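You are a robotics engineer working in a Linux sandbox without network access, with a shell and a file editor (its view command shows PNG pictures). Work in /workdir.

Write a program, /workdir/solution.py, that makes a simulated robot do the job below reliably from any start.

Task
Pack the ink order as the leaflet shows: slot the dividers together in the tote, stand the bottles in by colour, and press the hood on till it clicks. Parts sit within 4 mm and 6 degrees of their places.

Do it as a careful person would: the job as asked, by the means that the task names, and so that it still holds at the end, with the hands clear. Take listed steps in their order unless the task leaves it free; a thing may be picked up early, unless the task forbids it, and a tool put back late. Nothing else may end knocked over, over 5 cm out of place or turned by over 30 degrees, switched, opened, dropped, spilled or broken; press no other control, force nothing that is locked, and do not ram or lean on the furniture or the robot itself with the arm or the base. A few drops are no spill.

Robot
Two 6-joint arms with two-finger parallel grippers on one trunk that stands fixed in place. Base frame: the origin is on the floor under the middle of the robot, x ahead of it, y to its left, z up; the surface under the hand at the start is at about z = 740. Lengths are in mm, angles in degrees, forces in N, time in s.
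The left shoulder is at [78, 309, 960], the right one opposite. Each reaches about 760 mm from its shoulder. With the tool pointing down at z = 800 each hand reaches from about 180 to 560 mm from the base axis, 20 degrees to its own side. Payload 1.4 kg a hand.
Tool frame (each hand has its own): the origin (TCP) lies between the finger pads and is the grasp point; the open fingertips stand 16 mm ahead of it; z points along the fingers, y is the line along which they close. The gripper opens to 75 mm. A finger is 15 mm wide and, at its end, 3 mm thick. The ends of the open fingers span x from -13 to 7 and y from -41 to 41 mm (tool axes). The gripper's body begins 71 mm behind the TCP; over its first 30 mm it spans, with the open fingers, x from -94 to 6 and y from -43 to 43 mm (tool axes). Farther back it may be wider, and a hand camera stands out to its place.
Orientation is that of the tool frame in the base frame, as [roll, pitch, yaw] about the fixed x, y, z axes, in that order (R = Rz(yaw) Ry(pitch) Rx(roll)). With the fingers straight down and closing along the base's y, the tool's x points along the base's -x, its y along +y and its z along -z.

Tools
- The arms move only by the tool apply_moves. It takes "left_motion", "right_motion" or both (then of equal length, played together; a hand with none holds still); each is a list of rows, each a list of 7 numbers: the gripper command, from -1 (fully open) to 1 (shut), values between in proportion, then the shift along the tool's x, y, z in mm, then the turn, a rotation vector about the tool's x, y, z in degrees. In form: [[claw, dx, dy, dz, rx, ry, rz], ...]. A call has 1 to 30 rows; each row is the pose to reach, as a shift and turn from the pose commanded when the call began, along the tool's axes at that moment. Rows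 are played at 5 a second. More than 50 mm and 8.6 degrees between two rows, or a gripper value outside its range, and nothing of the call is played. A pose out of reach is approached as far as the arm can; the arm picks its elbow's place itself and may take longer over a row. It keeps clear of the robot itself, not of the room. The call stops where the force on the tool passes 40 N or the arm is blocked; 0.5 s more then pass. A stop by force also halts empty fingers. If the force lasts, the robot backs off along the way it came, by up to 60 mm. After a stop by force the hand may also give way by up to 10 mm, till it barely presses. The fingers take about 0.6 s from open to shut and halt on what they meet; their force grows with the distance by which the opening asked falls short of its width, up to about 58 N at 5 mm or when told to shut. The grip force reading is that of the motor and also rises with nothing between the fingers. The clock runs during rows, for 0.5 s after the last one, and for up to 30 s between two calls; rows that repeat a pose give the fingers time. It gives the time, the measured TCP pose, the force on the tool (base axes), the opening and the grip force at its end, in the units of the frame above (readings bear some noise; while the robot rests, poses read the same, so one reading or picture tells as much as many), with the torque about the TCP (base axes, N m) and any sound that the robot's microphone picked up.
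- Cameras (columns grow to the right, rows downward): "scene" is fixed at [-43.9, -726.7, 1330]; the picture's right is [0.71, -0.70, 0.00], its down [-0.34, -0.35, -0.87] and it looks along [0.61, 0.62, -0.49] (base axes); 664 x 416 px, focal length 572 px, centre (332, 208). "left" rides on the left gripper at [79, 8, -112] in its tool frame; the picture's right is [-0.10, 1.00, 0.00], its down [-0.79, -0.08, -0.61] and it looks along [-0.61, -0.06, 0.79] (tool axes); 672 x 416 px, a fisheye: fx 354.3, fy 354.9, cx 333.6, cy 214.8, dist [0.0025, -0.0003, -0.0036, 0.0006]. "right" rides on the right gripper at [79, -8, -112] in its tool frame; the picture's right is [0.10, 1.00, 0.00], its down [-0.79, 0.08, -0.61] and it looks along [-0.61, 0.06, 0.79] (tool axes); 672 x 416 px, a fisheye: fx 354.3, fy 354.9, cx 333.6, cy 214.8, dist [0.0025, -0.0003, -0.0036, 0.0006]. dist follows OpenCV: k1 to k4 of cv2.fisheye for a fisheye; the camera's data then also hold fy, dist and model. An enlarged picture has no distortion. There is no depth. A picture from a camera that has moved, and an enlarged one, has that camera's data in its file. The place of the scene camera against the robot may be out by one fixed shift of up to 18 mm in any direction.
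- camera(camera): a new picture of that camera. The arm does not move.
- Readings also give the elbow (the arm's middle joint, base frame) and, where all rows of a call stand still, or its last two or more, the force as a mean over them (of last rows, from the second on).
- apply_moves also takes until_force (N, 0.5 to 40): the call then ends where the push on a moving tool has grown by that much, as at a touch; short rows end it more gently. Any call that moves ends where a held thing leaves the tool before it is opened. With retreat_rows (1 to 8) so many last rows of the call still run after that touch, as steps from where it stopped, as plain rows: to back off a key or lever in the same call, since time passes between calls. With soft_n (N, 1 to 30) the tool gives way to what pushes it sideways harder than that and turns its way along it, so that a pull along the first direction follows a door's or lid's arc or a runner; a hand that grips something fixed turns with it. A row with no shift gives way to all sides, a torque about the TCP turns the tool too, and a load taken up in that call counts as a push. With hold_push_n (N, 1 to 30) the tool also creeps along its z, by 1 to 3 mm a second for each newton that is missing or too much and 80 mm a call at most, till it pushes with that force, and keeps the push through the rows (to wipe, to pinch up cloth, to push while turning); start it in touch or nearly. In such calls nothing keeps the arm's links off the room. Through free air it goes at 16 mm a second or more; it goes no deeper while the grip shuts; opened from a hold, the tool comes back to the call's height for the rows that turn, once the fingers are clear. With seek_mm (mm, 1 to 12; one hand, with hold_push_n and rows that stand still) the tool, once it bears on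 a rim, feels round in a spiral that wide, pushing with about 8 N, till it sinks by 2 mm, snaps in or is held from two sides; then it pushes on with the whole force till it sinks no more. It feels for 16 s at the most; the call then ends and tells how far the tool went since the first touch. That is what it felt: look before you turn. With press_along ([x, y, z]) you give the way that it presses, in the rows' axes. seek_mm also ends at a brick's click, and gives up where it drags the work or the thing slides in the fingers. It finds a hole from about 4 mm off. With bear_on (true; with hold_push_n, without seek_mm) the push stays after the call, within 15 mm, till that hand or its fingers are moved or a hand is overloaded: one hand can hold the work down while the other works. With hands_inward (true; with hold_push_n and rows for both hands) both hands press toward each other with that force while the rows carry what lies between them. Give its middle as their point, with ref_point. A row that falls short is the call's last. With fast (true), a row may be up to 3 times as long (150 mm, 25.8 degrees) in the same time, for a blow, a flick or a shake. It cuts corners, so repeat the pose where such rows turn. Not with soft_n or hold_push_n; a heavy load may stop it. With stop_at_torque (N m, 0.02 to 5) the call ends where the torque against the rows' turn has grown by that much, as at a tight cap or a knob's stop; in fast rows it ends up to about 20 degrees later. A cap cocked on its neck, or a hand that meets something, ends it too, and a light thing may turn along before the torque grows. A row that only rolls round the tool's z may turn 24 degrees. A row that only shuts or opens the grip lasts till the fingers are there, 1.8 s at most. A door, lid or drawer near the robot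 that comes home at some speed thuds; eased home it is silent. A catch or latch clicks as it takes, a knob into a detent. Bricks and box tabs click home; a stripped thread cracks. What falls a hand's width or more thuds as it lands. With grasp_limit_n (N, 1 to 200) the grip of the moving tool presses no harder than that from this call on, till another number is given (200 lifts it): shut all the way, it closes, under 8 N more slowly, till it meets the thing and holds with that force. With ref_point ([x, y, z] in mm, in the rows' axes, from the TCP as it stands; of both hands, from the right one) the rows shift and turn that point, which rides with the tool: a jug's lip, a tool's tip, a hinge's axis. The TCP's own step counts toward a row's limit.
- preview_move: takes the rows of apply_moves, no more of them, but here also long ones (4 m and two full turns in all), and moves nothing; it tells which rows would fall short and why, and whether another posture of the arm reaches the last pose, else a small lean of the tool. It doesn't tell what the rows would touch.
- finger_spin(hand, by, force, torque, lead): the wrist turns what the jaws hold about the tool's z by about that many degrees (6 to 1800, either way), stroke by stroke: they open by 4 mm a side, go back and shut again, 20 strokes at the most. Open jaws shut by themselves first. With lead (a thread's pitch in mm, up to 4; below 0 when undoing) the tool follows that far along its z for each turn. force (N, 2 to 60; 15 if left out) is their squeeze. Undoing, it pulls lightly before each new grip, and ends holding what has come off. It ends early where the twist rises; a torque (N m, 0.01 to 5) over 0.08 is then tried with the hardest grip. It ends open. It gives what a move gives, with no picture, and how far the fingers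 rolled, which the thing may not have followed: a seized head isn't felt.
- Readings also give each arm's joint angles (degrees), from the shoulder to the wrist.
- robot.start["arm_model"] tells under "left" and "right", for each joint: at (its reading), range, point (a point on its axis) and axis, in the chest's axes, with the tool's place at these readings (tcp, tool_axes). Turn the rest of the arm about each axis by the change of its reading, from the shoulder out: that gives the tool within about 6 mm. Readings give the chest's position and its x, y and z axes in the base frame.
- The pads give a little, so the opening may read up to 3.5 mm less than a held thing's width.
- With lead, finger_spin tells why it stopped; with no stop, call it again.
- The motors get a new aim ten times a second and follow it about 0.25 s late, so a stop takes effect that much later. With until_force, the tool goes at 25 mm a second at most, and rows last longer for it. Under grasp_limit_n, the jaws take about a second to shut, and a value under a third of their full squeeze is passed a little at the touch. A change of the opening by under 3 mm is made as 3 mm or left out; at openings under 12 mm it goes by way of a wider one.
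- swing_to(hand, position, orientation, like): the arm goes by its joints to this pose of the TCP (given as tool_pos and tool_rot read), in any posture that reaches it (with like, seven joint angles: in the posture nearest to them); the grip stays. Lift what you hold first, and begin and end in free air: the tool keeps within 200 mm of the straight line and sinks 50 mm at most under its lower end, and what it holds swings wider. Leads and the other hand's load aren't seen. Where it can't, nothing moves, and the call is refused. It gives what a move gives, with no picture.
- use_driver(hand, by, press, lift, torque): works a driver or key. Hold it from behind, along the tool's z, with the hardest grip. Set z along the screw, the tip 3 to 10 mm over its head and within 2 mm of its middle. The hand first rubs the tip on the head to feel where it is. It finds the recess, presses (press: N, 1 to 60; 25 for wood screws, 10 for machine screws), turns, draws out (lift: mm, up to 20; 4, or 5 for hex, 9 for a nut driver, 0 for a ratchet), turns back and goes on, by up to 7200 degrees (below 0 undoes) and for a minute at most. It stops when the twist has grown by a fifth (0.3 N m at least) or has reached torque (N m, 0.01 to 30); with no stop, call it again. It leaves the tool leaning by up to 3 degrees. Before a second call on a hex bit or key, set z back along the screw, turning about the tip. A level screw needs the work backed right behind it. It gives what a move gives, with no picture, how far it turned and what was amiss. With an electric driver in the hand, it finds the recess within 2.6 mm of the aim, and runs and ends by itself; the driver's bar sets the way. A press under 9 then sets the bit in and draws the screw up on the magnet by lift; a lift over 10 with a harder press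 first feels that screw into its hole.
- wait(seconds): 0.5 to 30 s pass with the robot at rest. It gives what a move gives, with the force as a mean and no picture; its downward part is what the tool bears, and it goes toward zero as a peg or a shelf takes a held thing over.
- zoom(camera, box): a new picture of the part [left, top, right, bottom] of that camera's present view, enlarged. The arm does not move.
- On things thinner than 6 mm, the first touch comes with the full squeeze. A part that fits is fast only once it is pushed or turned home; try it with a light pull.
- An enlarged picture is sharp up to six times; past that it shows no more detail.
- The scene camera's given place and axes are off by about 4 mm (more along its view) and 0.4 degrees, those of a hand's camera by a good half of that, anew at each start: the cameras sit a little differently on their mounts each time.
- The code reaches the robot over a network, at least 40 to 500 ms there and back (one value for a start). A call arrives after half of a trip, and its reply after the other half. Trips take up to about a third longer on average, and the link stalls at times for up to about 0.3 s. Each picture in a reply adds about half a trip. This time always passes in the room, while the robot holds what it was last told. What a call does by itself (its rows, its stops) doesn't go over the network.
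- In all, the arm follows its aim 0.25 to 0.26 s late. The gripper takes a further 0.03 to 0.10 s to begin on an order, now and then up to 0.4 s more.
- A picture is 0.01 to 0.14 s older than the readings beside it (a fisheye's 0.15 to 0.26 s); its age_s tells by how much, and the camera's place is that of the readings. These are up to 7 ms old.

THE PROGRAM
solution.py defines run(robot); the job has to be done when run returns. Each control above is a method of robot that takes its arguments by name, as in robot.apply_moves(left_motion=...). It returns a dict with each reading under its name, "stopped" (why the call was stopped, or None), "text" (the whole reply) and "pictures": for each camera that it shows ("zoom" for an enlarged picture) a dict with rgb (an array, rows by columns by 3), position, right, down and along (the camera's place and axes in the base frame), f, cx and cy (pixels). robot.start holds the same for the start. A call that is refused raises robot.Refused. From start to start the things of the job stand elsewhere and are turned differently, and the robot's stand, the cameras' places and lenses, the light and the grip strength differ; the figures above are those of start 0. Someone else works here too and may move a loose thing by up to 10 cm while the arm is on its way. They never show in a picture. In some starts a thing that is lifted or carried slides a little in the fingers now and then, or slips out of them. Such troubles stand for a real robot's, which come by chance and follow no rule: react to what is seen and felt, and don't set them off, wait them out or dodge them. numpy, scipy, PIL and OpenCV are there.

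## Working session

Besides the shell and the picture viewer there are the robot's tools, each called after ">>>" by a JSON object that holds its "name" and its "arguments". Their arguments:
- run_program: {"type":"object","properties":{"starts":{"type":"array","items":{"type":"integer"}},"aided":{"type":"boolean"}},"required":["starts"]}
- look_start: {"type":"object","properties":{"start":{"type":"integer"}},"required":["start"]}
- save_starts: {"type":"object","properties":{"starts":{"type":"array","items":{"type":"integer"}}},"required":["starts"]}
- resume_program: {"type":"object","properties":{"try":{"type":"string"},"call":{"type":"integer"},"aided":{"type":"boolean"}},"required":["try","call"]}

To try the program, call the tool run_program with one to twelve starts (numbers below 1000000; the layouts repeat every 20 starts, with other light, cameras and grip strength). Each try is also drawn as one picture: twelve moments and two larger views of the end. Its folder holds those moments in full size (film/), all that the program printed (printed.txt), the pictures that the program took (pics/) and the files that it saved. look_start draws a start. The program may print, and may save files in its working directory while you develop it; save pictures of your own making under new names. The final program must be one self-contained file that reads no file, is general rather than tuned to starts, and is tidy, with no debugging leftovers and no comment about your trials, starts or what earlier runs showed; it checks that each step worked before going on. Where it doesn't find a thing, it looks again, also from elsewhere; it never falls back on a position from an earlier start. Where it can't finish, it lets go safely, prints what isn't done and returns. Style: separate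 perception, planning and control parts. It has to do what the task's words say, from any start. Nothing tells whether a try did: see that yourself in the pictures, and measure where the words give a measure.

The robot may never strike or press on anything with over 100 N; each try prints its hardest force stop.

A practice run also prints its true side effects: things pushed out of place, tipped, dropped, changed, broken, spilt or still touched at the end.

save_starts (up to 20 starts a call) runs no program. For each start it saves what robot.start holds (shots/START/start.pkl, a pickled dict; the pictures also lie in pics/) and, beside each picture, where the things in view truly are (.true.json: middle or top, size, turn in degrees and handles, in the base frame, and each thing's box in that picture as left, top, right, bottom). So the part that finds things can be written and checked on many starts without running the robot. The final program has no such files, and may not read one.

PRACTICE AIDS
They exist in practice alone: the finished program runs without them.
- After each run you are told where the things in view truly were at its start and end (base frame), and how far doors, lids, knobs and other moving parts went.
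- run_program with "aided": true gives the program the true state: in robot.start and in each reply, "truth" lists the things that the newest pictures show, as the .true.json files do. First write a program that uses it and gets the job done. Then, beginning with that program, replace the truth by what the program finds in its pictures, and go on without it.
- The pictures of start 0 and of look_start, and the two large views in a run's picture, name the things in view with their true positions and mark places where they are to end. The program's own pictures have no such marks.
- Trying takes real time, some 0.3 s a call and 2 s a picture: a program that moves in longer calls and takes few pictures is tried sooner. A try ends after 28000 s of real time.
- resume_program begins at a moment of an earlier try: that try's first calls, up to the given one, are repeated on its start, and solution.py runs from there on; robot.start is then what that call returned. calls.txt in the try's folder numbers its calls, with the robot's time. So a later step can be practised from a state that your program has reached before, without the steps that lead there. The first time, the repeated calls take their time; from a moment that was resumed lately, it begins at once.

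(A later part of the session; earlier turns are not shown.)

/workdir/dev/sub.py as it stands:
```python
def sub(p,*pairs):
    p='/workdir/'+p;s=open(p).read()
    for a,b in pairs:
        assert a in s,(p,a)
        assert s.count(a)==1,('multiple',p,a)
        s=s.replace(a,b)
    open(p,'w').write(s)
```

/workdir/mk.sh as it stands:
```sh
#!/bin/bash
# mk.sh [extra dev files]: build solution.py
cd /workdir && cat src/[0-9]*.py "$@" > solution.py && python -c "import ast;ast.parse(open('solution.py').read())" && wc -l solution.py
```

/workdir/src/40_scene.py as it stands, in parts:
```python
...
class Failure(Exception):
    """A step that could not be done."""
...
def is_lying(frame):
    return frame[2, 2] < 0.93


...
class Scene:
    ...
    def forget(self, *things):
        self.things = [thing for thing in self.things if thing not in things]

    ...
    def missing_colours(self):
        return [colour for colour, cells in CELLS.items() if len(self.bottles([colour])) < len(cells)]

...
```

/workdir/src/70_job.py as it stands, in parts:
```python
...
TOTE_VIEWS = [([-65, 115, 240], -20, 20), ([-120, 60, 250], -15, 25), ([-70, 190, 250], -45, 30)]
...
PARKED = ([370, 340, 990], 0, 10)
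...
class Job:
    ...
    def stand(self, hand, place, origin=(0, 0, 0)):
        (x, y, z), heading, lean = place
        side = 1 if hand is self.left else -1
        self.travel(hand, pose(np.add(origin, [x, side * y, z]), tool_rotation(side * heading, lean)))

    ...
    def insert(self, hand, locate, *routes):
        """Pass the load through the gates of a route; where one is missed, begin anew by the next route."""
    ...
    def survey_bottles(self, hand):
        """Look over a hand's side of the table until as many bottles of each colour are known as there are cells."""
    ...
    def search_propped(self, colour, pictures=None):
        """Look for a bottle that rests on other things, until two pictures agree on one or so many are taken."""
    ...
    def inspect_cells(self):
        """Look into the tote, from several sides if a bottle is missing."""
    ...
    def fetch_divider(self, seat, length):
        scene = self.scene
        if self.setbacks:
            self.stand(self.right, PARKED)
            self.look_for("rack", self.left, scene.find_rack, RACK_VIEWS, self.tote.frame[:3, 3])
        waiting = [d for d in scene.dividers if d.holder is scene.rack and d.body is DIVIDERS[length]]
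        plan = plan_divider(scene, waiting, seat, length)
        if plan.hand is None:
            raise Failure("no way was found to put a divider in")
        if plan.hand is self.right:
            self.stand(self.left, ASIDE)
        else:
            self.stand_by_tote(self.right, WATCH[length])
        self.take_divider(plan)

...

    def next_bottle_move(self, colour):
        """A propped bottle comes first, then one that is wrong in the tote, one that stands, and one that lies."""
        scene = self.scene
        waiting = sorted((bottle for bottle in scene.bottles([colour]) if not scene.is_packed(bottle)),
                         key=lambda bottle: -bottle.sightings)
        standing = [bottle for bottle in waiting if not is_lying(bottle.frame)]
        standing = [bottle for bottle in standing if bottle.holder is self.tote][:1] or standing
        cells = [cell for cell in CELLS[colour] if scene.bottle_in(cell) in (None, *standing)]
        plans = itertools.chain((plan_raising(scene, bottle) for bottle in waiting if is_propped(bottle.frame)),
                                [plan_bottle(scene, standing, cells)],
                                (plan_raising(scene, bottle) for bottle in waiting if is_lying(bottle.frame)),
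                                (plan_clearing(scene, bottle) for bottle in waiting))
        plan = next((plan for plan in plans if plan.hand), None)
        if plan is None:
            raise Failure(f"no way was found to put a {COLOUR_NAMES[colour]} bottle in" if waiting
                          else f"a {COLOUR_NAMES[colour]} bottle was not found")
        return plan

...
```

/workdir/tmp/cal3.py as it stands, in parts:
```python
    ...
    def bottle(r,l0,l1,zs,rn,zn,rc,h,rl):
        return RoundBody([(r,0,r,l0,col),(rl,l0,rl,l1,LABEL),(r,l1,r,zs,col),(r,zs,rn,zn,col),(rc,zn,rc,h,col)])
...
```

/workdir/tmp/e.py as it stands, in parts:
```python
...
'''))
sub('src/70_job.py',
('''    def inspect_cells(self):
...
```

```bash
cd /workdir && python - <<'E'
import sys;sys.path.insert(0,'dev')
from sub import sub
sub('src/70_job.py',
("""        if self.setbacks:
            self.search_propped(colour, len(TOTE_VIEWS))
            self.inspect_cells()
        if self.setbacks and colour in self.scene.missing_colours():
            self.stand(self.right, PARKED)
            self.survey_bottles(self.left)
        if self.setbacks and colour in self.scene.missing_colours():
            self.search_propped(colour)
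""","""        if self.setbacks:
            self.trace_bottle(colour)
"""),
("""    def next_bottle_move(self, colour):
""",'''    def trace_bottle(self, colour):
        """Look for a bottle that may have gone astray: on and in the tote, then ever farther afield."""
        self.search_propped(colour, len(TOTE_VIEWS))
        self.inspect_cells()
        if colour in self.scene.missing_colours():
            self.search_propped(colour)
        if colour in self.scene.missing_colours():
            self.stand(self.right, PARKED)
            self.survey_bottles(self.left)

    def next_bottle_move(self, colour):
'''),
("""        if plan is None:
            raise Failure(f"no way""","""        if plan is None:
            scene.forget(*(bottle for bottle in waiting if is_lying(bottle.frame)))
            raise Failure(f"no way"""))
E
grep -n "def search_propped" -A18 src/70_job.py; ./mk.sh dev/trace.py dev/inject3.py; awk 'length>120{print FILENAME": "FNR}' src/*.py
```

```text
255:    def search_propped(self, colour, pictures=None):
256-        """Look for a bottle that rests on other things, until two pictures agree on one or so many are taken."""
257-        places = [(place, self.tote.frame[:3, 3]) for place in TOTE_VIEWS] + [(place,) for place in BOTTLE_VIEWS[:4]]
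258-        seen = []
259-        for hand, place in itertools.islice(itertools.product((self.right, self.left), places), pictures):
260-            self.stand(hand.partner, PARKED)
261-            self.stand(hand, *place)
262-            view = hand.look()
263-            self.scene.fix_on_tote(hand, view)
264-            bottle = self.scene.find_propped(hand, view, colour)
265-            if bottle:
266-                seen.append(apply(bottle.frame, BOTTLE_CORE))
267-                bottle.sightings = sum(np.abs(core - seen[-1]).max() < 9 for core in seen)
268-                if bottle.sightings > 1:
269-                    self.scene.add(bottle)
270-                    return
271-
272-    def inspect_cells(self):
273-        """Look into the tote, from several sides if a bottle is missing."""
2674 solution.py
```

>>> {"name": "run_program", "arguments": {"starts": [0,1,3,5,11,13,14,16,2,4,6,9], "aided": true}}

```text
start 0: the program ran to its end; ended at 2793 s after 579 calls; force stops 0; side effects: none; picture: runs/054_start0/film.png
truly, at the start (base frame, mm): short divider middle [563.0, 147.0, 782.0], turned 1.0 degrees; short divider middle [562.0, 185.0, 782.0], turned 1.0 degrees; short divider middle [562.0, 223.0, 782.0], turned 1.0 degrees; long divider middle [561.0, 261.0, 782.0], turned 1.0 degrees; long divider middle [561.0, 299.0, 782.0], turned 1.0 degrees; red ink bottle middle [515.0, -264.0, 791.0], turned -90.0 degrees; blue ink bottle middle [353.0, -134.0, 791.0], turned -54.0 degrees; blue ink bottle middle [366.0, -344.0, 791.0], turned -42.0 degrees; red ink bottle middle [631.0, -183.0, 791.0], turned 4.0 degrees; black ink bottle middle [378.0, -223.0, 791.0], turned -15.0 degrees; black ink bottle middle [515.0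, -338.0, 791.0], turned 25.0 degrees; black ink bottle middle [440.0, -338.0, 791.0], turned 48.0 degrees; black ink bottle middle [619.0, -271.0, 791.0], turned 86.0 degrees; red ink bottle middle [436.0, -426.0, 791.0], turned 61.0 degrees; blue ink bottle middle [570.0, -437.0, 791.0], turned 141.0 degrees; blue ink bottle middle [459.0, -178.0, 791.0], turned 128.0 degrees
truly, at the end (base frame, mm): short divider middle [534.0, 40.0, 784.0], turned -3.0 degrees; short divider middle [534.0, -10.0, 784.0], turned -2.0 degrees; short divider middle [534.0, -59.0, 784.0], turned -4.0 degrees; long divider middle [509.0, -8.0, 784.0], turned -90.0 degrees; long divider middle [559.0, -10.0, 784.0], turned -90.0 degrees; red ink bottle middle [515.0, -264.0, 791.0], turned -90.0 degrees; blue ink bottle middle [353.0, -134.0, 791.0], turned -54.0 degrees; blue ink bottle middle [366.0, -344.0, 791.0], turned -42.0 degrees; red ink bottle middle [631.0, -183.0, 791.0], turned 4.0 degrees; black ink bottle middle [534.0, 66.0, 799.0], turned 12.0 degrees; black ink bottle middle [533.0, -35.0, 799.0], turned 78.0 degrees; black ink bottle middle [534.0, 17.0, 799.0], turned 125.0 degrees; black ink bottle middle [472.0, -108.0, 823.0], turned 9.0 degrees; red ink bottle middle [436.0, -426.0, 791.0], turned 61.0 degrees; blue ink bottle middle [570.0, -437.0, 791.0], turned 141.0 degrees; blue ink bottle middle [459.0, -178.0, 791.0], turned 129.0 degrees
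inject black bottle top
Setback with the black bottles: the black bottle slipped out of the fingers.
Setback with the black bottles: a black bottle was not found.
Setback with the black bottles: a black bottle was not found.
Setback with the black bottles: a black bottle was not found.
Setback with the black bottles: a black bottle was not found.
Setback with the black bottles: a black bottle was not found.
Not done: the black bottles, the blue bottles, the red bottles.
calls 580 t 2792.6 cpu 1694

start 1: the program ran to its end; ended at 1795 s after 786 calls; force stops 0; side effects: none; picture: runs/054_start1/film.png
truly, at the start (base frame, mm): short divider middle [526.0, 156.0, 782.0], turned 7.0 degrees; short divider middle [522.0, 194.0, 782.0], turned 7.0 degrees; short divider middle [517.0, 232.0, 782.0], turned 7.0 degrees; long divider middle [512.0, 269.0, 782.0], turned 7.0 degrees; long divider middle [507.0, 307.0, 782.0], turned 7.0 degrees; red ink bottle middle [511.0, -264.0, 791.0], turned -87.0 degrees; blue ink bottle middle [328.0, -131.0, 791.0], turned -31.0 degrees; blue ink bottle middle [435.0, -421.0, 791.0], turned -42.0 degrees; red ink bottle middle [613.0, -183.0, 791.0], turned -4.0 degrees; black ink bottle middle [421.0, -195.0, 791.0], turned -31.0 degrees; black ink bottle middle [515.0, -343.0, 791.0], turned 25.0 degrees; black ink bottle middle [380.0, -303.0, 791.0], turned 77.0 degrees; black ink bottle middle [594.0, -266.0, 791.0], turned 82.0 degrees; red ink bottle middle [512.0, -438.0, 791.0], turned 112.0 degrees; blue ink bottle middle [666.0, -398.0, 791.0], turned 96.0 degrees; blue ink bottle middle [521.0, -197.0, 791.0], turned 145.0 degrees
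truly, at the end (base frame, mm): short divider middle [535.0, 39.0, 784.0], turned 0.0 degrees; short divider middle [535.0, -11.0, 784.0], turned -1.0 degrees; short divider middle [535.0, -61.0, 784.0], turned -1.0 degrees; long divider middle [510.0, -11.0, 784.0], turned -90.0 degrees; long divider middle [559.0, -11.0, 784.0], turned -90.0 degrees; red ink bottle middle [486.0, -85.0, 799.0], turned -64.0 degrees; blue ink bottle middle [485.0, -35.0, 799.0], turned -62.0 degrees; blue ink bottle middle [486.0, 16.0, 799.0], turned 7.0 degrees; red ink bottle middle [585.0, 65.0, 799.0], turned -6.0 degrees; black ink bottle middle [536.0, -35.0, 799.0], turned 13.0 degrees; black ink bottle middle [536.0, -85.0, 799.0], turned 94.0 degrees; black ink bottle middle [536.0, 64.0, 799.0], turned 123.0 degrees; black ink bottle middle [535.0, 15.0, 799.0], turned 155.0 degrees; red ink bottle middle [486.0, 66.0, 799.0], turned -178.0 degrees; blue ink bottle middle [586.0, 15.0, 799.0], turned 135.0 degrees; blue ink bottle middle [586.0, -34.0, 799.0], turned 169.0 degrees
inject black bottle lean
Setback with the black bottles: the black bottle slipped out of the fingers.
inject blue bottle lean
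Setback with the blue bottles: the blue bottle slipped out of the fingers.
inject red bottle top
Setback with the red bottles: the red bottle slipped out of the fingers.
The order is packed.
calls 787 t 1794.7 cpu 699

start 3: the program ran to its end; ended at 3223 s after 1033 calls; force stops 1, the hardest at 40 N; side effects: none; picture: runs/054_start3/film.png
truly, at the start (base frame, mm): short divider middle [522.0, 120.0, 782.0], turned 3.0 degrees; short divider middle [520.0, 158.0, 782.0], turned 3.0 degrees; short divider middle [518.0, 196.0, 782.0], turned 3.0 degrees; long divider middle [516.0, 234.0, 782.0], turned 3.0 degrees; long divider middle [514.0, 272.0, 782.0], turned 3.0 degrees; red ink bottle middle [504.0, -312.0, 791.0], turned -94.0 degrees; blue ink bottle middle [357.0, -145.0, 791.0], turned -39.0 degrees; blue ink bottle middle [326.0, -376.0, 791.0], turned -45.0 degrees; red ink bottle middle [669.0, -205.0, 791.0], turned 10.0 degrees; black ink bottle middle [376.0, -230.0, 791.0], turned -23.0 degrees; black ink bottle middle [515.0, -393.0, 791.0], turned 18.0 degrees; black ink bottle middle [436.0, -310.0, 791.0], turned 62.0 degrees; black ink bottle middle [652.0, -305.0, 791.0], turned 90.0 degrees; red ink bottle middle [421.0, -420.0, 791.0], turned 76.0 degrees; blue ink bottle middle [562.0, -489.0, 791.0], turned 84.0 degrees; blue ink bottle middle [528.0, -242.0, 791.0], turned 128.0 degrees
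truly, at the end (base frame, mm): short divider middle [535.0, -10.0, 787.0], turned 2.0 degrees; short divider middle [534.0, -60.0, 784.0], turned 2.0 degrees; short divider middle [534.0, -109.0, 784.0], turned 1.0 degrees; long divider middle [510.0, -60.0, 784.0], turned -90.0 degrees; long divider middle [559.0, -58.0, 785.0], turned -90.0 degrees; red ink bottle middle [584.0, -135.0, 799.0], turned -47.0 degrees; blue ink bottle middle [481.0, 18.0, 802.0], turned -11.0 degrees; blue ink bottle middle [481.0, -39.0, 800.0], turned 33.0 degrees; red ink bottle middle [669.0, -205.0, 791.0], turned 10.0 degrees; black ink bottle middle [536.0, -37.0, 799.0], turned 37.0 degrees; black ink bottle middle [536.0, -83.0, 799.0], turned 79.0 degrees; black ink bottle middle [534.0, -132.0, 799.0], turned 110.0 degrees; black ink bottle middle [536.0, 18.0, 801.0], turned 103.0 degrees; red ink bottle middle [583.0, 17.0, 799.0], turned 101.0 degrees; blue ink bottle middle [482.0, -132.0, 799.0], turned 168.0 degrees; blue ink bottle middle [483.0, -85.0, 799.0], turned 98.0 degrees
inject black bottle lean
Setback with the black bottles: the black bottle slipped out of the fingers.
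Setback with the black bottles: the black bottle is not where it was.
inject blue bottle lean
Setback with the blue bottles: the blue bottle slipped out of the fingers.
inject red bottle top
Setback with the red bottles: the red bottle slipped out of the fingers.
Setback with the red bottles: the fingers did not close on the red bottle.
Setback with the red bottles: the fingers did not close on the red bottle.
Setback with the red bottles: the black bottle slipped out of the fingers.
Setback with the red bottles: the fingers did not close on the black bottle.
Setback with the red bottles: no way was found to put a red bottle in.
Not done: the red bottles.
calls 1034 t 3223.2 cpu 1663

start 5: the program ran to its end; ended at 1609 s after 666 calls; force stops 0; side effects: none; picture: runs/054_start5/film.png
truly, at the start (base frame, mm): short divider middle [538.0, 155.0, 782.0], turned -7.0 degrees; short divider middle [543.0, 193.0, 782.0], turned -7.0 degrees; short divider middle [548.0, 231.0, 782.0], turned -7.0 degrees; long divider middle [552.0, 269.0, 782.0], turned -7.0 degrees; long divider middle [557.0, 306.0, 782.0], turned -7.0 degrees; red ink bottle middle [508.0, -263.0, 791.0], turned -95.0 degrees; blue ink bottle middle [378.0, -137.0, 791.0], turned -62.0 degrees; blue ink bottle middle [356.0, -277.0, 791.0], turned -55.0 degrees; red ink bottle middle [607.0, -180.0, 791.0], turned -1.0 degrees; black ink bottle middle [439.0, -248.0, 791.0], turned -13.0 degrees; black ink bottle middle [515.0, -338.0, 791.0], turned 25.0 degrees; black ink bottle middle [435.0, -328.0, 791.0], turned 45.0 degrees; black ink bottle middle [579.0, -262.0, 791.0], turned 78.0 degrees; red ink bottle middle [466.0, -416.0, 791.0], turned 92.0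 degrees; blue ink bottle middle [559.0, -452.0, 791.0], turned 129.0 degrees; blue ink bottle middle [536.0, -191.0, 791.0], turned 145.0 degrees
truly, at the end (base frame, mm): short divider middle [534.0, 41.0, 784.0], turned 0.0 degrees; short divider middle [534.0, -9.0, 784.0], turned 0.0 degrees; short divider middle [534.0, -58.0, 784.0], turned -2.0 degrees; long divider middle [558.0, -9.0, 784.0], turned -90.0 degrees; long divider middle [509.0, -8.0, 784.0], turned -90.0 degrees; red ink bottle middle [584.0, -83.0, 799.0], turned -50.0 degrees; blue ink bottle middle [583.0, -32.0, 799.0], turned -91.0 degrees; blue ink bottle middle [484.0, 15.0, 799.0], turned -18.0 degrees; red ink bottle middle [582.0, 65.0, 799.0], turned -13.0 degrees; black ink bottle middle [534.0, 67.0, 799.0], turned 16.0 degrees; black ink bottle middle [535.0, -34.0, 799.0], turned 74.0 degrees; black ink bottle middle [533.0, -83.0, 799.0], turned 108.0 degrees; black ink bottle middle [535.0, 16.0, 799.0], turned 132.0 degrees; red ink bottle middle [485.0, -85.0, 799.0], turned 90.0 degrees; blue ink bottle middle [585.0, 15.0, 799.0], turned 179.0 degrees; blue ink bottle middle [485.0, -34.0, 799.0], turned 43.0 degrees
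inject black bottle lean
Setback with the black bottles: the black bottle slipped out of the fingers.
inject blue bottle lean
Setback with the blue bottles: the blue bottle slipped out of the fingers.
inject red bottle top
Setback with the red bottles: the red bottle slipped out of the fingers.
The order is packed.
calls 667 t 1608.5 cpu 551

start 11: the program ran to its end; ended at 1975 s after 788 calls; force stops 0; side effects: none; picture: runs/054_start11/film.png
truly, at the start (base frame, mm): short divider middle [544.0, 114.0, 782.0], turned 4.0 degrees; short divider middle [542.0, 152.0, 782.0], turned 4.0 degrees; short divider middle [539.0, 190.0, 782.0], turned 4.0 degrees; long divider middle [537.0, 228.0, 782.0], turned 4.0 degrees; long divider middle [534.0, 266.0, 782.0], turned 4.0 degrees; red ink bottle middle [515.0, -314.0, 791.0], turned -90.0 degrees; blue ink bottle middle [359.0, -119.0, 791.0], turned -95.0 degrees; blue ink bottle middle [325.0, -336.0, 791.0], turned -73.0 degrees; red ink bottle middle [599.0, -237.0, 791.0], turned -31.0 degrees; black ink bottle middle [332.0, -221.0, 791.0], turned -15.0 degrees; black ink bottle middle [516.0, -380.0, 791.0], turned 28.0 degrees; black ink bottle middle [429.0, -351.0, 791.0], turned 35.0 degrees; black ink bottle middle [607.0, -306.0, 791.0], turned 83.0 degrees; red ink bottle middle [500.0, -504.0, 791.0], turned 104.0 degrees; blue ink bottle middle [625.0, -500.0, 791.0], turned 130.0 degrees; blue ink bottle middle [504.0, -243.0, 791.0], turned 165.0 degrees
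truly, at the end (base frame, mm): short divider middle [535.0, -9.0, 784.0], turned 0.0 degrees; short divider middle [535.0, -59.0, 784.0], turned 0.0 degrees; short divider middle [535.0, -109.0, 784.0], turned -1.0 degrees; long divider middle [510.0, -59.0, 784.0], turned -90.0 degrees; long divider middle [559.0, -59.0, 784.0], turned -90.0 degrees; red ink bottle middle [485.0, -132.0, 799.0], turned -142.0 degrees; blue ink bottle middle [486.0, -84.0, 799.0], turned -56.0 degrees; blue ink bottle middle [485.0, -34.0, 799.0], turned -53.0 degrees; red ink bottle middle [586.0, 15.0, 799.0], turned -47.0 degrees; black ink bottle middle [536.0, -34.0, 799.0], turned 17.0 degrees; black ink bottle middle [535.0, -83.0, 799.0], turned 97.0 degrees; black ink bottle middle [536.0, 17.0, 799.0], turned 81.0 degrees; black ink bottle middle [535.0, -135.0, 799.0], turned -128.0 degrees; red ink bottle middle [586.0, -133.0, 799.0], turned 130.0 degrees; blue ink bottle middle [586.0, -85.0, 799.0], turned 142.0 degrees; blue ink bottle middle [586.0, -35.0, 799.0], turned -177.0 degrees
inject black bottle lean
Setback with the black bottles: the black bottle slipped out of the fingers.
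inject blue bottle lean
Setback with the blue bottles: the blue bottle slipped out of the fingers.
inject red bottle top
Setback with the red bottles: the red bottle slipped out of the fingers.
The order is packed.
calls 789 t 1974.6 cpu 857

start 13: the program ran to its end; ended at 1089 s after 371 calls; force stops 0; side effects: none; picture: runs/054_start13/film.png
truly, at the start (base frame, mm): short divider middle [546.0, 70.0, 782.0], turned -2.0 degrees; short divider middle [547.0, 108.0, 782.0], turned -2.0 degrees; short divider middle [549.0, 146.0, 782.0], turned -2.0 degrees; long divider middle [550.0, 184.0, 782.0], turned -2.0 degrees; long divider middle [551.0, 222.0, 782.0], turned -2.0 degrees; red ink bottle middle [509.0, -367.0, 791.0], turned -101.0 degrees; blue ink bottle middle [324.0, -192.0, 791.0], turned -30.0 degrees; blue ink bottle middle [444.0, -515.0, 791.0], turned -32.0 degrees; red ink bottle middle [600.0, -281.0, 791.0], turned -7.0 degrees; black ink bottle middle [408.0, -339.0, 791.0], turned -13.0 degrees; black ink bottle middle [515.0, -438.0, 791.0], turned 25.0 degrees; black ink bottle middle [384.0, -425.0, 791.0], turned 32.0 degrees; black ink bottle middle [620.0, -353.0, 791.0], turned 78.0 degrees; red ink bottle middle [515.0, -532.0, 791.0], turned 99.0 degrees; blue ink bottle middle [664.0, -544.0, 791.0], turned 110.0 degrees; blue ink bottle middle [487.0, -296.0, 791.0], turned 160.0 degrees
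truly, at the end (base frame, mm): short divider middle [535.0, -160.0, 784.0], turned 0.0 degrees; short divider middle [536.0, -60.0, 784.0], turned 0.0 degrees; short divider middle [536.0, -109.0, 784.0], turned 0.0 degrees; long divider middle [511.0, -109.0, 784.0], turned -90.0 degrees; long divider middle [561.0, -109.0, 784.0], turned -90.0 degrees; red ink bottle middle [509.0, -367.0, 791.0], turned -101.0 degrees; blue ink bottle middle [324.0, -192.0, 791.0], turned -30.0 degrees; blue ink bottle middle [444.0, -515.0, 791.0], turned -32.0 degrees; red ink bottle middle [600.0, -281.0, 791.0], turned -7.0 degrees; black ink bottle middle [536.0, -83.0, 799.0], turned 54.0 degrees; black ink bottle middle [535.0, -34.0, 799.0], turned 75.0 degrees; black ink bottle middle [648.0, -177.0, 787.0], turned 135.0 degrees; black ink bottle middle [620.0, -353.0, 791.0], turned 78.0 degrees; red ink bottle middle [515.0, -532.0, 791.0], turned 99.0 degrees; blue ink bottle middle [664.0, -544.0, 791.0], turned 110.0 degrees; blue ink bottle middle [487.0, -296.0, 791.0], turned 160.0 degrees
inject black bottle lean
Setback with the black bottles: the black bottle slipped out of the fingers.
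Setback with the black bottles: the fingers did not close on the black bottle.
Setback with the black bottles: the fingers did not close on the black bottle.
Setback with the black bottles: the fingers did not close on the black bottle.
Setback with the black bottles: the fingers did not close on the black bottle.
Setback with the black bottles: the fingers did not close on the black bottle.
Not done: the black bottles, the blue bottles, the red bottles.
calls 372 t 1089.4 cpu 509

start 14: the program ran to its end; ended at 1662 s after 723 calls; force stops 0; side effects: none; picture: runs/054_start14/film.png
truly, at the start (base frame, mm): short divider middle [469.0, 214.0, 782.0], turned 4.0 degrees; short divider middle [466.0, 252.0, 782.0], turned 4.0 degrees; short divider middle [463.0, 290.0, 782.0], turned 4.0 degrees; long divider middle [461.0, 328.0, 782.0], turned 4.0 degrees; long divider middle [458.0, 366.0, 782.0], turned 4.0 degrees; red ink bottle middle [500.0, -212.0, 791.0], turned -92.0 degrees; blue ink bottle middle [382.0, -143.0, 791.0], turned -44.0 degrees; blue ink bottle middle [346.0, -314.0, 791.0], turned -11.0 degrees; red ink bottle middle [589.0, -140.0, 791.0], turned -24.0 degrees; black ink bottle middle [370.0, -219.0, 791.0], turned 7.0 degrees; black ink bottle middle [519.0, -282.0, 791.0], turned 23.0 degrees; black ink bottle middle [424.0, -305.0, 791.0], turned 45.0 degrees; black ink bottle middle [590.0, -214.0, 791.0], turned 71.0 degrees; red ink bottle middle [522.0, -381.0, 791.0], turned 95.0 degrees; blue ink bottle middle [706.0, -340.0, 791.0], turned 130.0 degrees; blue ink bottle middle [477.0, -136.0, 791.0], turned 148.0 degrees
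truly, at the end (base frame, mm): short divider middle [536.0, 91.0, 784.0], turned 0.0 degrees; short divider middle [536.0, 41.0, 784.0], turned 0.0 degrees; short divider middle [536.0, -9.0, 784.0], turned 1.0 degrees; long divider middle [560.0, 41.0, 784.0], turned -90.0 degrees; long divider middle [511.0, 41.0, 784.0], turned -90.0 degrees; red ink bottle middle [585.0, 116.0, 799.0], turned -49.0 degrees; blue ink bottle middle [586.0, 65.0, 799.0], turned -14.0 degrees; blue ink bottle middle [487.0, 66.0, 799.0], turned 27.0 degrees; red ink bottle middle [487.0, -34.0, 799.0], turned 25.0 degrees; black ink bottle middle [536.0, 116.0, 799.0], turned 50.0 degrees; black ink bottle middle [536.0, -33.0, 799.0], turned 77.0 degrees; black ink bottle middle [536.0, 17.0, 799.0], turned 76.0 degrees; black ink bottle middle [536.0, 65.0, 799.0], turned 128.0 degrees; red ink bottle middle [588.0, -32.0, 799.0], turned 108.0 degrees; blue ink bottle middle [488.0, 16.0, 799.0], turned 155.0 degrees; blue ink bottle middle [587.0, 16.0, 799.0], turned 134.0 degrees
inject black bottle top
Setback with the black bottles: the black bottle slipped out of the fingers.
inject blue bottle lean
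Setback with the blue bottles: the blue bottle slipped out of the fingers.
Setback with the blue bottles: the fingers did not close on the blue bottle.
inject red bottle lean
Setback with the red bottles: the red bottle slipped out of the fingers.
The order is packed.
calls 724 t 1661.7 cpu 639

start 16: the program ran to its end; ended at 2060 s after 788 calls; force stops 0; side effects: none; picture: runs/054_start16/film.png
truly, at the start (base frame, mm): short divider middle [532.0, 160.0, 782.0], turned -6.0 degrees; short divider middle [536.0, 198.0, 782.0], turned -6.0 degrees; short divider middle [540.0, 236.0, 782.0], turned -6.0 degrees; long divider middle [544.0, 274.0, 782.0], turned -6.0 degrees; long divider middle [548.0, 311.0, 782.0], turned -6.0 degrees; red ink bottle middle [508.0, -267.0, 791.0], turned -92.0 degrees; blue ink bottle middle [361.0, -132.0, 791.0], turned -55.0 degrees; blue ink bottle middle [360.0, -293.0, 791.0], turned -8.0 degrees; red ink bottle middle [590.0, -190.0, 791.0], turned -21.0 degrees; black ink bottle middle [408.0, -219.0, 791.0], turned -11.0 degrees; black ink bottle middle [515.0, -338.0, 791.0], turned 25.0 degrees; black ink bottle middle [439.0, -338.0, 791.0], turned 74.0 degrees; black ink bottle middle [579.0, -262.0, 791.0], turned 76.0 degrees; red ink bottle middle [500.0, -431.0, 791.0], turned 65.0 degrees; blue ink bottle middle [584.0, -452.0, 791.0], turned 110.0 degrees; blue ink bottle middle [494.0, -199.0, 791.0], turned 140.0 degrees
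truly, at the end (base frame, mm): short divider middle [535.0, 41.0, 784.0], turned 2.0 degrees; short divider middle [535.0, -9.0, 784.0], turned 0.0 degrees; short divider middle [535.0, -59.0, 784.0], turned -1.0 degrees; long divider middle [560.0, -8.0, 784.0], turned -90.0 degrees; long divider middle [510.0, -9.0, 784.0], turned -90.0 degrees; red ink bottle middle [486.0, -83.0, 799.0], turned -141.0 degrees; blue ink bottle middle [584.0, 17.0, 799.0], turned -55.0 degrees; blue ink bottle middle [485.0, -35.0, 799.0], turned 2.0 degrees; red ink bottle middle [583.0, 67.0, 799.0], turned -22.0 degrees; black ink bottle middle [534.0, 67.0, 799.0], turned 19.0 degrees; black ink bottle middle [534.0, -32.0, 799.0], turned 94.0 degrees; black ink bottle middle [535.0, -85.0, 799.0], turned 10.0 degrees; black ink bottle middle [535.0, 15.0, 799.0], turned 123.0 degrees; red ink bottle middle [584.0, -83.0, 799.0], turned 94.0 degrees; blue ink bottle middle [484.0, 16.0, 799.0], turned 167.0 degrees; blue ink bottle middle [584.0, -34.0, 799.0], turned 175.0 degrees
inject black bottle top
Setback with the black bottles: the black bottle slipped out of the fingers.
inject blue bottle lean
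Setback with the blue bottles: the blue bottle slipped out of the fingers.
Setback with the blue bottles: the fingers did not close on the blue bottle.
Setback with the blue bottles: the fingers did not close on the blue bottle.
inject red bottle lean
Setback with the red bottles: the red bottle slipped out of the fingers.
The order is packed.
calls 789 t 2060.1 cpu 715

start 2: the program ran to its end; ended at 1236 s after 358 calls; force stops 0; side effects: none; picture: runs/054_start2/film.png
truly, at the start (base frame, mm): short divider middle [525.0, 161.0, 782.0], turned -2.0 degrees; short divider middle [526.0, 199.0, 782.0], turned -2.0 degrees; short divider middle [527.0, 237.0, 782.0], turned -2.0 degrees; long divider middle [528.0, 275.0, 782.0], turned -2.0 degrees; long divider middle [529.0, 313.0, 782.0], turned -2.0 degrees; red ink bottle middle [515.0, -264.0, 791.0], turned -90.0 degrees; blue ink bottle middle [335.0, -121.0, 791.0], turned -94.0 degrees; blue ink bottle middle [341.0, -345.0, 791.0], turned -48.0 degrees; red ink bottle middle [594.0, -191.0, 791.0], turned -17.0 degrees; black ink bottle middle [344.0, -187.0, 791.0], turned -13.0 degrees; black ink bottle middle [385.0, -263.0, 791.0], turned 24.0 degrees; black ink bottle middle [420.0, -379.0, 791.0], turned 40.0 degrees; black ink bottle middle [598.0, -260.0, 791.0], turned 83.0 degrees; red ink bottle middle [495.0, -414.0, 791.0], turned 110.0 degrees; blue ink bottle middle [691.0, -286.0, 791.0], turned 92.0 degrees; blue ink bottle middle [508.0, -200.0, 791.0], turned 111.0 degrees
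truly, at the end (base frame, mm): short divider middle [535.0, 40.0, 784.0], turned 0.0 degrees; short divider middle [534.0, -10.0, 784.0], turned 0.0 degrees; short divider middle [534.0, -61.0, 784.0], turned 0.0 degrees; long divider middle [560.0, -10.0, 784.0], turned -90.0 degrees; long divider middle [510.0, -10.0, 784.0], turned -90.0 degrees; red ink bottle middle [515.0, -264.0, 791.0], turned -90.0 degrees; blue ink bottle middle [335.0, -121.0, 791.0], turned -94.0 degrees; blue ink bottle middle [341.0, -345.0, 791.0], turned -48.0 degrees; red ink bottle middle [594.0, -191.0, 791.0], turned -17.0 degrees; black ink bottle middle [535.0, 14.0, 799.0], turned 26.0 degrees; black ink bottle middle [534.0, 67.0, 799.0], turned 53.0 degrees; black ink bottle middle [684.0, -28.0, 789.0], turned 121.0 degrees; black ink bottle middle [534.0, -34.0, 799.0], turned 139.0 degrees; red ink bottle middle [495.0, -414.0, 791.0], turned 110.0 degrees; blue ink bottle middle [691.0, -286.0, 791.0], turned 92.0 degrees; blue ink bottle middle [508.0, -200.0, 791.0], turned 111.0 degrees
inject black bottle top
Setback with the black bottles: the black bottle slipped out of the fingers.
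Setback with the black bottles: no way was found to put a black bottle in.
Setback with the black bottles: no way was found to put a black bottle in.
Setback with the black bottles: no way was found to put a black bottle in.
Setback with the black bottles: no way was found to put a black bottle in.
Setback with the black bottles: no way was found to put a black bottle in.
Not done: the black bottles, the blue bottles, the red bottles.
calls 359 t 1236.1 cpu 581

start 4: the program ran to its end; ended at 3674 s after 952 calls; force stops 1, the hardest at 40 N; side effects: ink bottle1 on the floor; picture: runs/054_start4/film.png
truly, at the start (base frame, mm): short divider middle [524.0, 104.0, 782.0], turned -2.0 degrees; short divider middle [525.0, 142.0, 782.0], turned -2.0 degrees; short divider middle [527.0, 180.0, 782.0], turned -2.0 degrees; long divider middle [528.0, 218.0, 782.0], turned -2.0 degrees; long divider middle [530.0, 256.0, 782.0], turned -2.0 degrees; red ink bottle middle [526.0, -315.0, 791.0], turned -89.0 degrees; blue ink bottle middle [352.0, -162.0, 791.0], turned -89.0 degrees; blue ink bottle middle [387.0, -488.0, 791.0], turned -44.0 degrees; red ink bottle middle [594.0, -235.0, 791.0], turned -21.0 degrees; black ink bottle middle [404.0, -278.0, 791.0], turned -5.0 degrees; black ink bottle middle [519.0, -389.0, 791.0], turned 23.0 degrees; black ink bottle middle [358.0, -362.0, 791.0], turned 37.0 degrees; black ink bottle middle [594.0, -310.0, 791.0], turned 74.0 degrees; red ink bottle middle [476.0, -472.0, 791.0], turned 111.0 degrees; blue ink bottle middle [715.0, -448.0, 791.0], turned 151.0 degrees; blue ink bottle middle [501.0, -232.0, 791.0], turned 138.0 degrees
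truly, at the end (base frame, mm): short divider middle [536.0, -9.0, 784.0], turned 0.0 degrees; short divider middle [536.0, -58.0, 784.0], turned 0.0 degrees; short divider middle [536.0, -109.0, 784.0], turned -1.0 degrees; long divider middle [511.0, -58.0, 784.0], turned -90.0 degrees; long divider middle [560.0, -59.0, 784.0], turned -90.0 degrees; red ink bottle middle [528.0, -318.0, 791.0], turned -89.0 degrees; blue ink bottle middle [950.0, -982.0, 22.0], turned 6.0 degrees; blue ink bottle middle [587.0, -35.0, 799.0], turned 17.0 degrees; red ink bottle middle [594.0, -235.0, 791.0], turned -21.0 degrees; black ink bottle middle [536.0, -134.0, 799.0], turned 48.0 degrees; black ink bottle middle [536.0, -84.0, 799.0], turned 79.0 degrees; black ink bottle middle [536.0, 16.0, 799.0], turned 100.0 degrees; black ink bottle middle [536.0, -33.0, 799.0], turned 138.0 degrees; red ink bottle middle [476.0, -472.0, 791.0], turned 111.0 degrees; blue ink bottle middle [435.0, 195.0, 769.0], turned -62.0 degrees; blue ink bottle middle [586.0, -83.0, 799.0], turned 134.0 degrees
Setback with the black bottles: the black bottle slipped out of the fingers.
inject black bottle lean
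Setback with the black bottles: the black bottle slipped out of the fingers.
inject blue bottle top
Setback with the blue bottles: the blue bottle slipped out of the fingers.
Setback with the blue bottles: the blue bottle slipped out of the fingers.
Setback with the blue bottles: a blue bottle was not found.
inject red bottle lean
Setback with the blue bottles: the red bottle slipped out of the fingers.
Setback with the blue bottles: the fingers did not close on the blue bottle.
Setback with the blue bottles: the blue bottle slipped out of the fingers.
Not done: the blue bottles, the red bottles.
calls 953 t 3673.9 cpu 1947

start 6: the program ran to its end; ended at 1774 s after 731 calls; force stops 0; side effects: none; picture: runs/054_start6/film.png
truly, at the start (base frame, mm): short divider middle [539.0, 118.0, 782.0], turned 2.0 degrees; short divider middle [538.0, 156.0, 782.0], turned 2.0 degrees; short divider middle [537.0, 194.0, 782.0], turned 2.0 degrees; long divider middle [536.0, 232.0, 782.0], turned 2.0 degrees; long divider middle [535.0, 270.0, 782.0], turned 2.0 degrees; red ink bottle middle [513.0, -312.0, 791.0], turned -93.0 degrees; blue ink bottle middle [328.0, -159.0, 791.0], turned -45.0 degrees; blue ink bottle middle [323.0, -370.0, 791.0], turned -25.0 degrees; red ink bottle middle [590.0, -240.0, 791.0], turned -21.0 degrees; black ink bottle middle [328.0, -270.0, 791.0], turned -18.0 degrees; black ink bottle middle [515.0, -389.0, 791.0], turned 25.0 degrees; black ink bottle middle [420.0, -401.0, 791.0], turned 73.0 degrees; black ink bottle middle [590.0, -314.0, 791.0], turned 71.0 degrees; red ink bottle middle [464.0, -499.0, 791.0], turned 97.0 degrees; blue ink bottle middle [559.0, -501.0, 791.0], turned 113.0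 degrees; blue ink bottle middle [414.0, -235.0, 791.0], turned 174.0 degrees
truly, at the end (base frame, mm): short divider middle [536.0, -10.0, 784.0], turned 2.0 degrees; short divider middle [536.0, -60.0, 784.0], turned 0.0 degrees; short divider middle [536.0, -110.0, 784.0], turned -1.0 degrees; long divider middle [511.0, -60.0, 784.0], turned -90.0 degrees; long divider middle [561.0, -60.0, 784.0], turned -90.0 degrees; red ink bottle middle [485.0, 14.0, 799.0], turned -65.0 degrees; blue ink bottle middle [487.0, -34.0, 799.0], turned -48.0 degrees; blue ink bottle middle [486.0, -83.0, 799.0], turned -47.0 degrees; red ink bottle middle [588.0, -135.0, 799.0], turned 14.0 degrees; black ink bottle middle [537.0, -134.0, 799.0], turned 23.0 degrees; black ink bottle middle [537.0, -34.0, 799.0], turned 100.0 degrees; black ink bottle middle [538.0, -85.0, 799.0], turned 145.0 degrees; black ink bottle middle [536.0, 17.0, 799.0], turned 108.0 degrees; red ink bottle middle [486.0, -135.0, 799.0], turned 81.0 degrees; blue ink bottle middle [587.0, -34.0, 799.0], turned 165.0 degrees; blue ink bottle middle [589.0, -84.0, 799.0], turned -146.0 degrees
Setback with the black bottles: the black bottle slipped out of the fingers.
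inject black bottle lean
Setback with the black bottles: the black bottle slipped out of the fingers.
Setback with the black bottles: the black bottle slipped out of the fingers.
inject blue bottle lean
Setback with the blue bottles: the blue bottle slipped out of the fingers.
inject red bottle top
Setback with the red bottles: the red bottle slipped out of the fingers.
The order is packed.
calls 732 t 1773.9 cpu 733

start 9: the program ran to its end; ended at 1682 s after 670 calls; force stops 0; side effects: none; picture: runs/054_start9/film.png
truly, at the start (base frame, mm): short divider middle [529.0, 154.0, 782.0], turned 1.0 degrees; short divider middle [528.0, 192.0, 782.0], turned 1.0 degrees; short divider middle [528.0, 230.0, 782.0], turned 1.0 degrees; long divider middle [528.0, 268.0, 782.0], turned 1.0 degrees; long divider middle [527.0, 306.0, 782.0], turned 1.0 degrees; red ink bottle middle [504.0, -264.0, 791.0], turned -88.0 degrees; blue ink bottle middle [352.0, -117.0, 791.0], turned -68.0 degrees; blue ink bottle middle [384.0, -433.0, 791.0], turned -39.0 degrees; red ink bottle middle [596.0, -185.0, 791.0], turned -18.0 degrees; black ink bottle middle [366.0, -276.0, 791.0], turned 12.0 degrees; black ink bottle middle [514.0, -342.0, 791.0], turned 24.0 degrees; black ink bottle middle [420.0, -349.0, 791.0], turned 42.0 degrees; black ink bottle middle [646.0, -262.0, 791.0], turned 91.0 degrees; red ink bottle middle [467.0, -457.0, 791.0], turned 75.0 degrees; blue ink bottle middle [581.0, -434.0, 791.0], turned 103.0 degrees; blue ink bottle middle [519.0, -178.0, 791.0], turned 137.0 degrees
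truly, at the end (base frame, mm): short divider middle [534.0, 40.0, 784.0], turned 1.0 degrees; short divider middle [534.0, -9.0, 784.0], turned 0.0 degrees; short divider middle [534.0, -59.0, 784.0], turned -1.0 degrees; long divider middle [509.0, -10.0, 784.0], turned -90.0 degrees; long divider middle [558.0, -10.0, 784.0], turned -90.0 degrees; red ink bottle middle [583.0, 68.0, 799.0], turned -92.0 degrees; blue ink bottle middle [485.0, -32.0, 799.0], turned -57.0 degrees; blue ink bottle middle [583.0, -34.0, 799.0], turned 10.0 degrees; red ink bottle middle [584.0, -85.0, 799.0], turned -18.0 degrees; black ink bottle middle [535.0, 66.0, 799.0], turned 31.0 degrees; black ink bottle middle [535.0, 16.0, 799.0], turned 98.0 degrees; black ink bottle middle [534.0, -35.0, 799.0], turned 58.0 degrees; black ink bottle middle [534.0, -83.0, 799.0], turned 157.0 degrees; red ink bottle middle [486.0, 66.0, 799.0], turned 144.0 degrees; blue ink bottle middle [583.0, 15.0, 799.0], turned 155.0 degrees; blue ink bottle middle [484.0, 14.0, 799.0], turned 150.0 degrees
inject black bottle lean
Setback with the black bottles: the black bottle slipped out of the fingers.
inject blue bottle lean
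Setback with the blue bottles: the blue bottle slipped out of the fingers.
inject red bottle top
Setback with the red bottles: the red bottle slipped out of the fingers.
The order is packed.
calls 671 t 1681.9 cpu 671
```

```bash
cd /workdir && cp clean_050.py solution.py && for s in 3 13; do echo "#### $s"; i=$(grep -n '!! inject' runs/054_start$s/log.txt | tail -1 | cut -d: -f1); tail -n +$i runs/054_start$s/log.txt | grep -E "^(== take_bottle done|== set_b|!!|  propped|  packed| plan)|force|blocked" | cut -c1-190 | head -42; done
```

```text
#### 3
!! inject red bottle top [-36 15 118]
!! Setback with the red bottles: the red bottle slipped out of the fingers. call 718 t 2039
  propped None
  propped ('[711 -17 775]', '[0.83 0.26 -0.49]')
  propped None
  packed bla[0.8 -4.0 -0.1] bla[-1.7 -1.7 -0.4] bla[1.1 0.6 0.0] blu[0.9 0.2 0.0] blu[-0.2 -0.3 0.2] blu[-0.4 0.2 0.1] red[0.5 1.0 0.5] red[-1.7 -0.4 -0.5]
  packed bla[0.3 -2.9 0.1] bla[-1.4 0.1 -0.3] bla[1.3 0.7 0.2] blu[0.4 1.3 0.1] blu[-0.4 0.4 0.2] blu[-0.2 1.2 0.4] red[-0.4 1.6 0.3] red[-0.8 0.3 -0.3]
  packed bla[-0.3 -0.8 -0.0] bla[-0.2 1.2 0.0] blu[-0.0 -0.4 -0.1] blu[-0.6 -1.3 0.1] blu[-1.6 -1.4 -0.3] red[-0.2 1.3 -0.1] red[-0.8 0.3 -0.3] red[48.5 -45.2 2.0]
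 plan red bottle right g0 lean28 cost40 from[524 -28] to[476 -133 748] tilt0
!! Setback with the red bottles: the fingers did not close on the red bottle. call 756 t 2212
  propped None
  propped None
  propped None
  packed bla[-2.8 1.7 0.1] bla[-0.6 0.5 0.1] blu[-1.1 0.2 0.0] blu[-0.7 0.6 0.2] red[-0.8 3.0 0.3] red[1.8 -1.8 -0.0]
  packed bla[-1.1 1.6 -0.0] bla[0.1 0.9 0.1] blu[-0.9 0.7 0.2] blu[-0.6 1.7 0.1] red[-0.6 3.9 0.0] red[1.2 -2.4 -0.2] bla[-0.3 0.8 -0.0] red[5.2 52.9 3.6]
  packed bla[-3.5 0.3 -0.2] bla[-0.9 1.4 0.1] blu[-1.6 -0.8 -0.0] blu[-1.7 -0.7 -0.3] red[-1.1 3.1 0.1] red[1.2 -2.4 -0.2] bla[-0.1 -1.1 -0.3] red[5.2 52.9 3.6] bla[-2.8 0.8 -0.1]
 plan red bottle right g0 lean38 cost42 from[581 -80] to[476 17 748] tilt0
!! Setback with the red bottles: the fingers did not close on the red bottle. call 795 t 2377
  propped None
  propped None
  propped ('[567 -79 839]', '[0.56 0.64 -0.53]')
  packed bla[-1.6 -0.7 -0.0] bla[0.3 0.8 -0.1] blu[-1.0 -0.2 0.2] blu[-0.8 0.1 0.0] red[-1.2 -1.8 0.0] red[0.8 -2.6 -0.6] bla[-0.3 -0.8 -0.1] bla[-3.6 2.9 0.1]
  packed bla[1.2 -0.7 0.1] bla[-0.0 1.0 0.3] blu[-1.2 0.8 0.2] blu[-0.5 1.5 0.3] red[-0.5 -1.0 -0.2] red[0.8 -2.6 -0.6] bla[-0.2 0.9 0.0] bla[-2.0 3.7 0.0] red[-0.5 47.6 -0.3]
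  packed bla[-4.9 1.7 -0.1] bla[-1.0 1.6 0.1] blu[-1.6 -0.5 0.0] blu[-1.6 -0.4 -0.2] red[-0.5 -1.2 -0.6] red[0.8 -2.6 -0.6] bla[-0.4 -0.6 -0.2] bla[-4.9 2.6 0.1] red[-0.5 47.6 -0.3]
 plan red bottle right g0 lean45 cost59 from[575 -86] to[475 -133 748] tilt0
== take_bottle done: red bottle in tote frame [49.5 -27.4 7.3 0.0 0.0 0.1] base [574.8 -85.9 747.3]
== set_bottle call 850 t 2589
 plan plan_centring black bottle right g0 lean25 cost47 from[520 -82] to[520 -82 747] tilt0
    play right c886 t2676 n2 dq[-0.71 -0.29 -0.37 1.29 0.54 0.44] lag[1.38 8.44 2.78 -20.92 -2.11 0.11] b49 z127.8 F[1 1 0] w26.6 stopped in row 1 (right hand): the force on the tool passed 
== take_bottle done: black bottle in tote frame [-4.9 -23.3 7.5 -0.0 0.0 50.1] base [520.4 -81.6 747.5]
!! Setback with the red bottles: the black bottle slipped out of the fingers. call 887 t 2678
  propped ('[656 82 768]', '[0.16 0.94 -0.30]')
  propped ('[552 -21 856]', '[-0.07 0.97 -0.22]')
  propped ('[631 178 760]', '[0.40 0.82 -0.42]')
  packed bla[0.1 1.2 -0.0] blu[-0.9 -0.7 -0.1] blu[-0.9 -0.0 -0.2] red[0.1 -1.7 0.1] red[0.8 -2.6 -0.6] bla[-0.6 -0.1 -0.1] bla[-2.2 1.3 -0.1] blu[-2.1 -47.3 0.6]
  packed bla[-0.1 1.0 0.3] blu[-1.0 -0.2 -0.1] blu[-0.5 0.8 0.2] red[0.1 -1.2 -0.0] red[-2.9 -4.0 -1.9] bla[-0.7 1.4 0.0] bla[-4.0 1.0 -0.2] blu[-2.2 -46.4 0.2] bla[0.2 4.2 0.3] red[2.7 -55.
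  packed bla[-0.9 1.6 0.0] blu[-1.7 -1.4 -0.2] blu[-1.7 -1.1 -0.3] red[-0.5 -1.4 -0.3] red[3.0 -2.4 -0.4] bla[-0.6 -0.2 -0.2] bla[-4.8 -1.0 -0.5] blu[-2.3 -47.0 0.5] bla[-0.4 2.5 0.2] red[2.
 plan red bottle right g0 lean38 cost54 from[578 -39] to[475 17 748] tilt0
== take_bottle done: red bottle in tote frame [52.7 19.4 7.7 0.0 0.0 30.2] base [578.0 -39.1 747.7]
== set_bottle call 944 t 2893
 plan plan_centring red bottle left g0 lean43 cost51 from[578 14] to[578 14 747] tilt0
== take_bottle done: red bottle in tote frame [53.0 72.6 7.2 0.0 0.0 -29.8] base [579.3 12.9 747.2]
#### 13
!! inject black bottle lean [152 -64 15]
!! Setback with the black bottles: the black bottle slipped out of the fingers. call 215 t 407
  propped None
  propped None
  propped ('[593 -225 835]', '[0.83 0.29 -0.48]')
  packed bla[-0.6 -0.3 0.0] bla[0.3 1.2 0.1]
  packed bla[-0.3 -0.2 -0.0] bla[0.7 1.3 0.1] bla[49.0 -1.3 -0.3]
 plan black bottle right g0 lean40 cost43 from[579 -189] to[530 -138 748] tilt0
!! Setback with the black bottles: the fingers did not close on the black bottle. call 246 t 547
  propped None
  propped ('[647 -182 784]', '[-0.78 -0.03 0.62]')
  propped ('[600 -226 831]', '[0.85 0.24 -0.47]')
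  packed bla[-0.4 0.1 0.0] bla[0.4 1.4 0.1]
  packed bla[-0.1 0.1 -0.0] bla[0.7 1.4 0.1] bla[50.9 -0.6 0.2]
 plan black bottle right g0 lean38 cost40 from[579 -190] to[529 -139 748] tilt0
!! Setback with the black bottles: the fingers did not close on the black bottle. call 277 t 683
  propped None
  propped None
  propped None
  packed bla[-0.7 -0.6 -0.0] bla[0.2 1.0 0.1]
  packed bla[-0.2 0.0 -0.0] bla[0.7 1.2 0.0] bla[52.2 0.8 0.3]
 plan black bottle right g0 lean35 cost42 from[580 -189] to[529 -139 748] tilt0
!! Setback with the black bottles: the fingers did not close on the black bottle. call 308 t 821
  propped None
  propped None
  propped ('[675 -136 758]', '[0.46 0.81 -0.36]')
  packed bla[-0.7 -0.3 -0.0] bla[0.3 1.0 0.1]
  packed bla[-0.3 0.0 -0.0] bla[0.9 1.3 0.1] bla[51.9 0.8 0.2]
 plan black bottle right g0 lean38 cost42 from[580 -189] to[528 -139 748] tilt0
!! Setback with the black bottles: the fingers did not close on the black bottle. call 339 t 945
  propped None
  propped None
  propped ('[594 -224 833]', '[0.83 0.30 -0.47]')
  packed bla[-0.1 0.2 0.1] bla[0.5 1.3 0.1]
  packed bla[-0.2 0.0 0.0] bla[0.8 1.3 0.0] bla[50.3 -1.3 0.3]
 plan black bottle right g0 lean35 cost44 from[578 -191] to[528 -139 748] tilt0
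!! Setback with the black bottles: the fingers did not close on the black bottle. call 370 t 1083
!! Not done: the black bottles, the blue bottles, the red bottles. call 372 t 1089
!! calls 372 t 1089.4 cpu 509 call 372 t 1089
```

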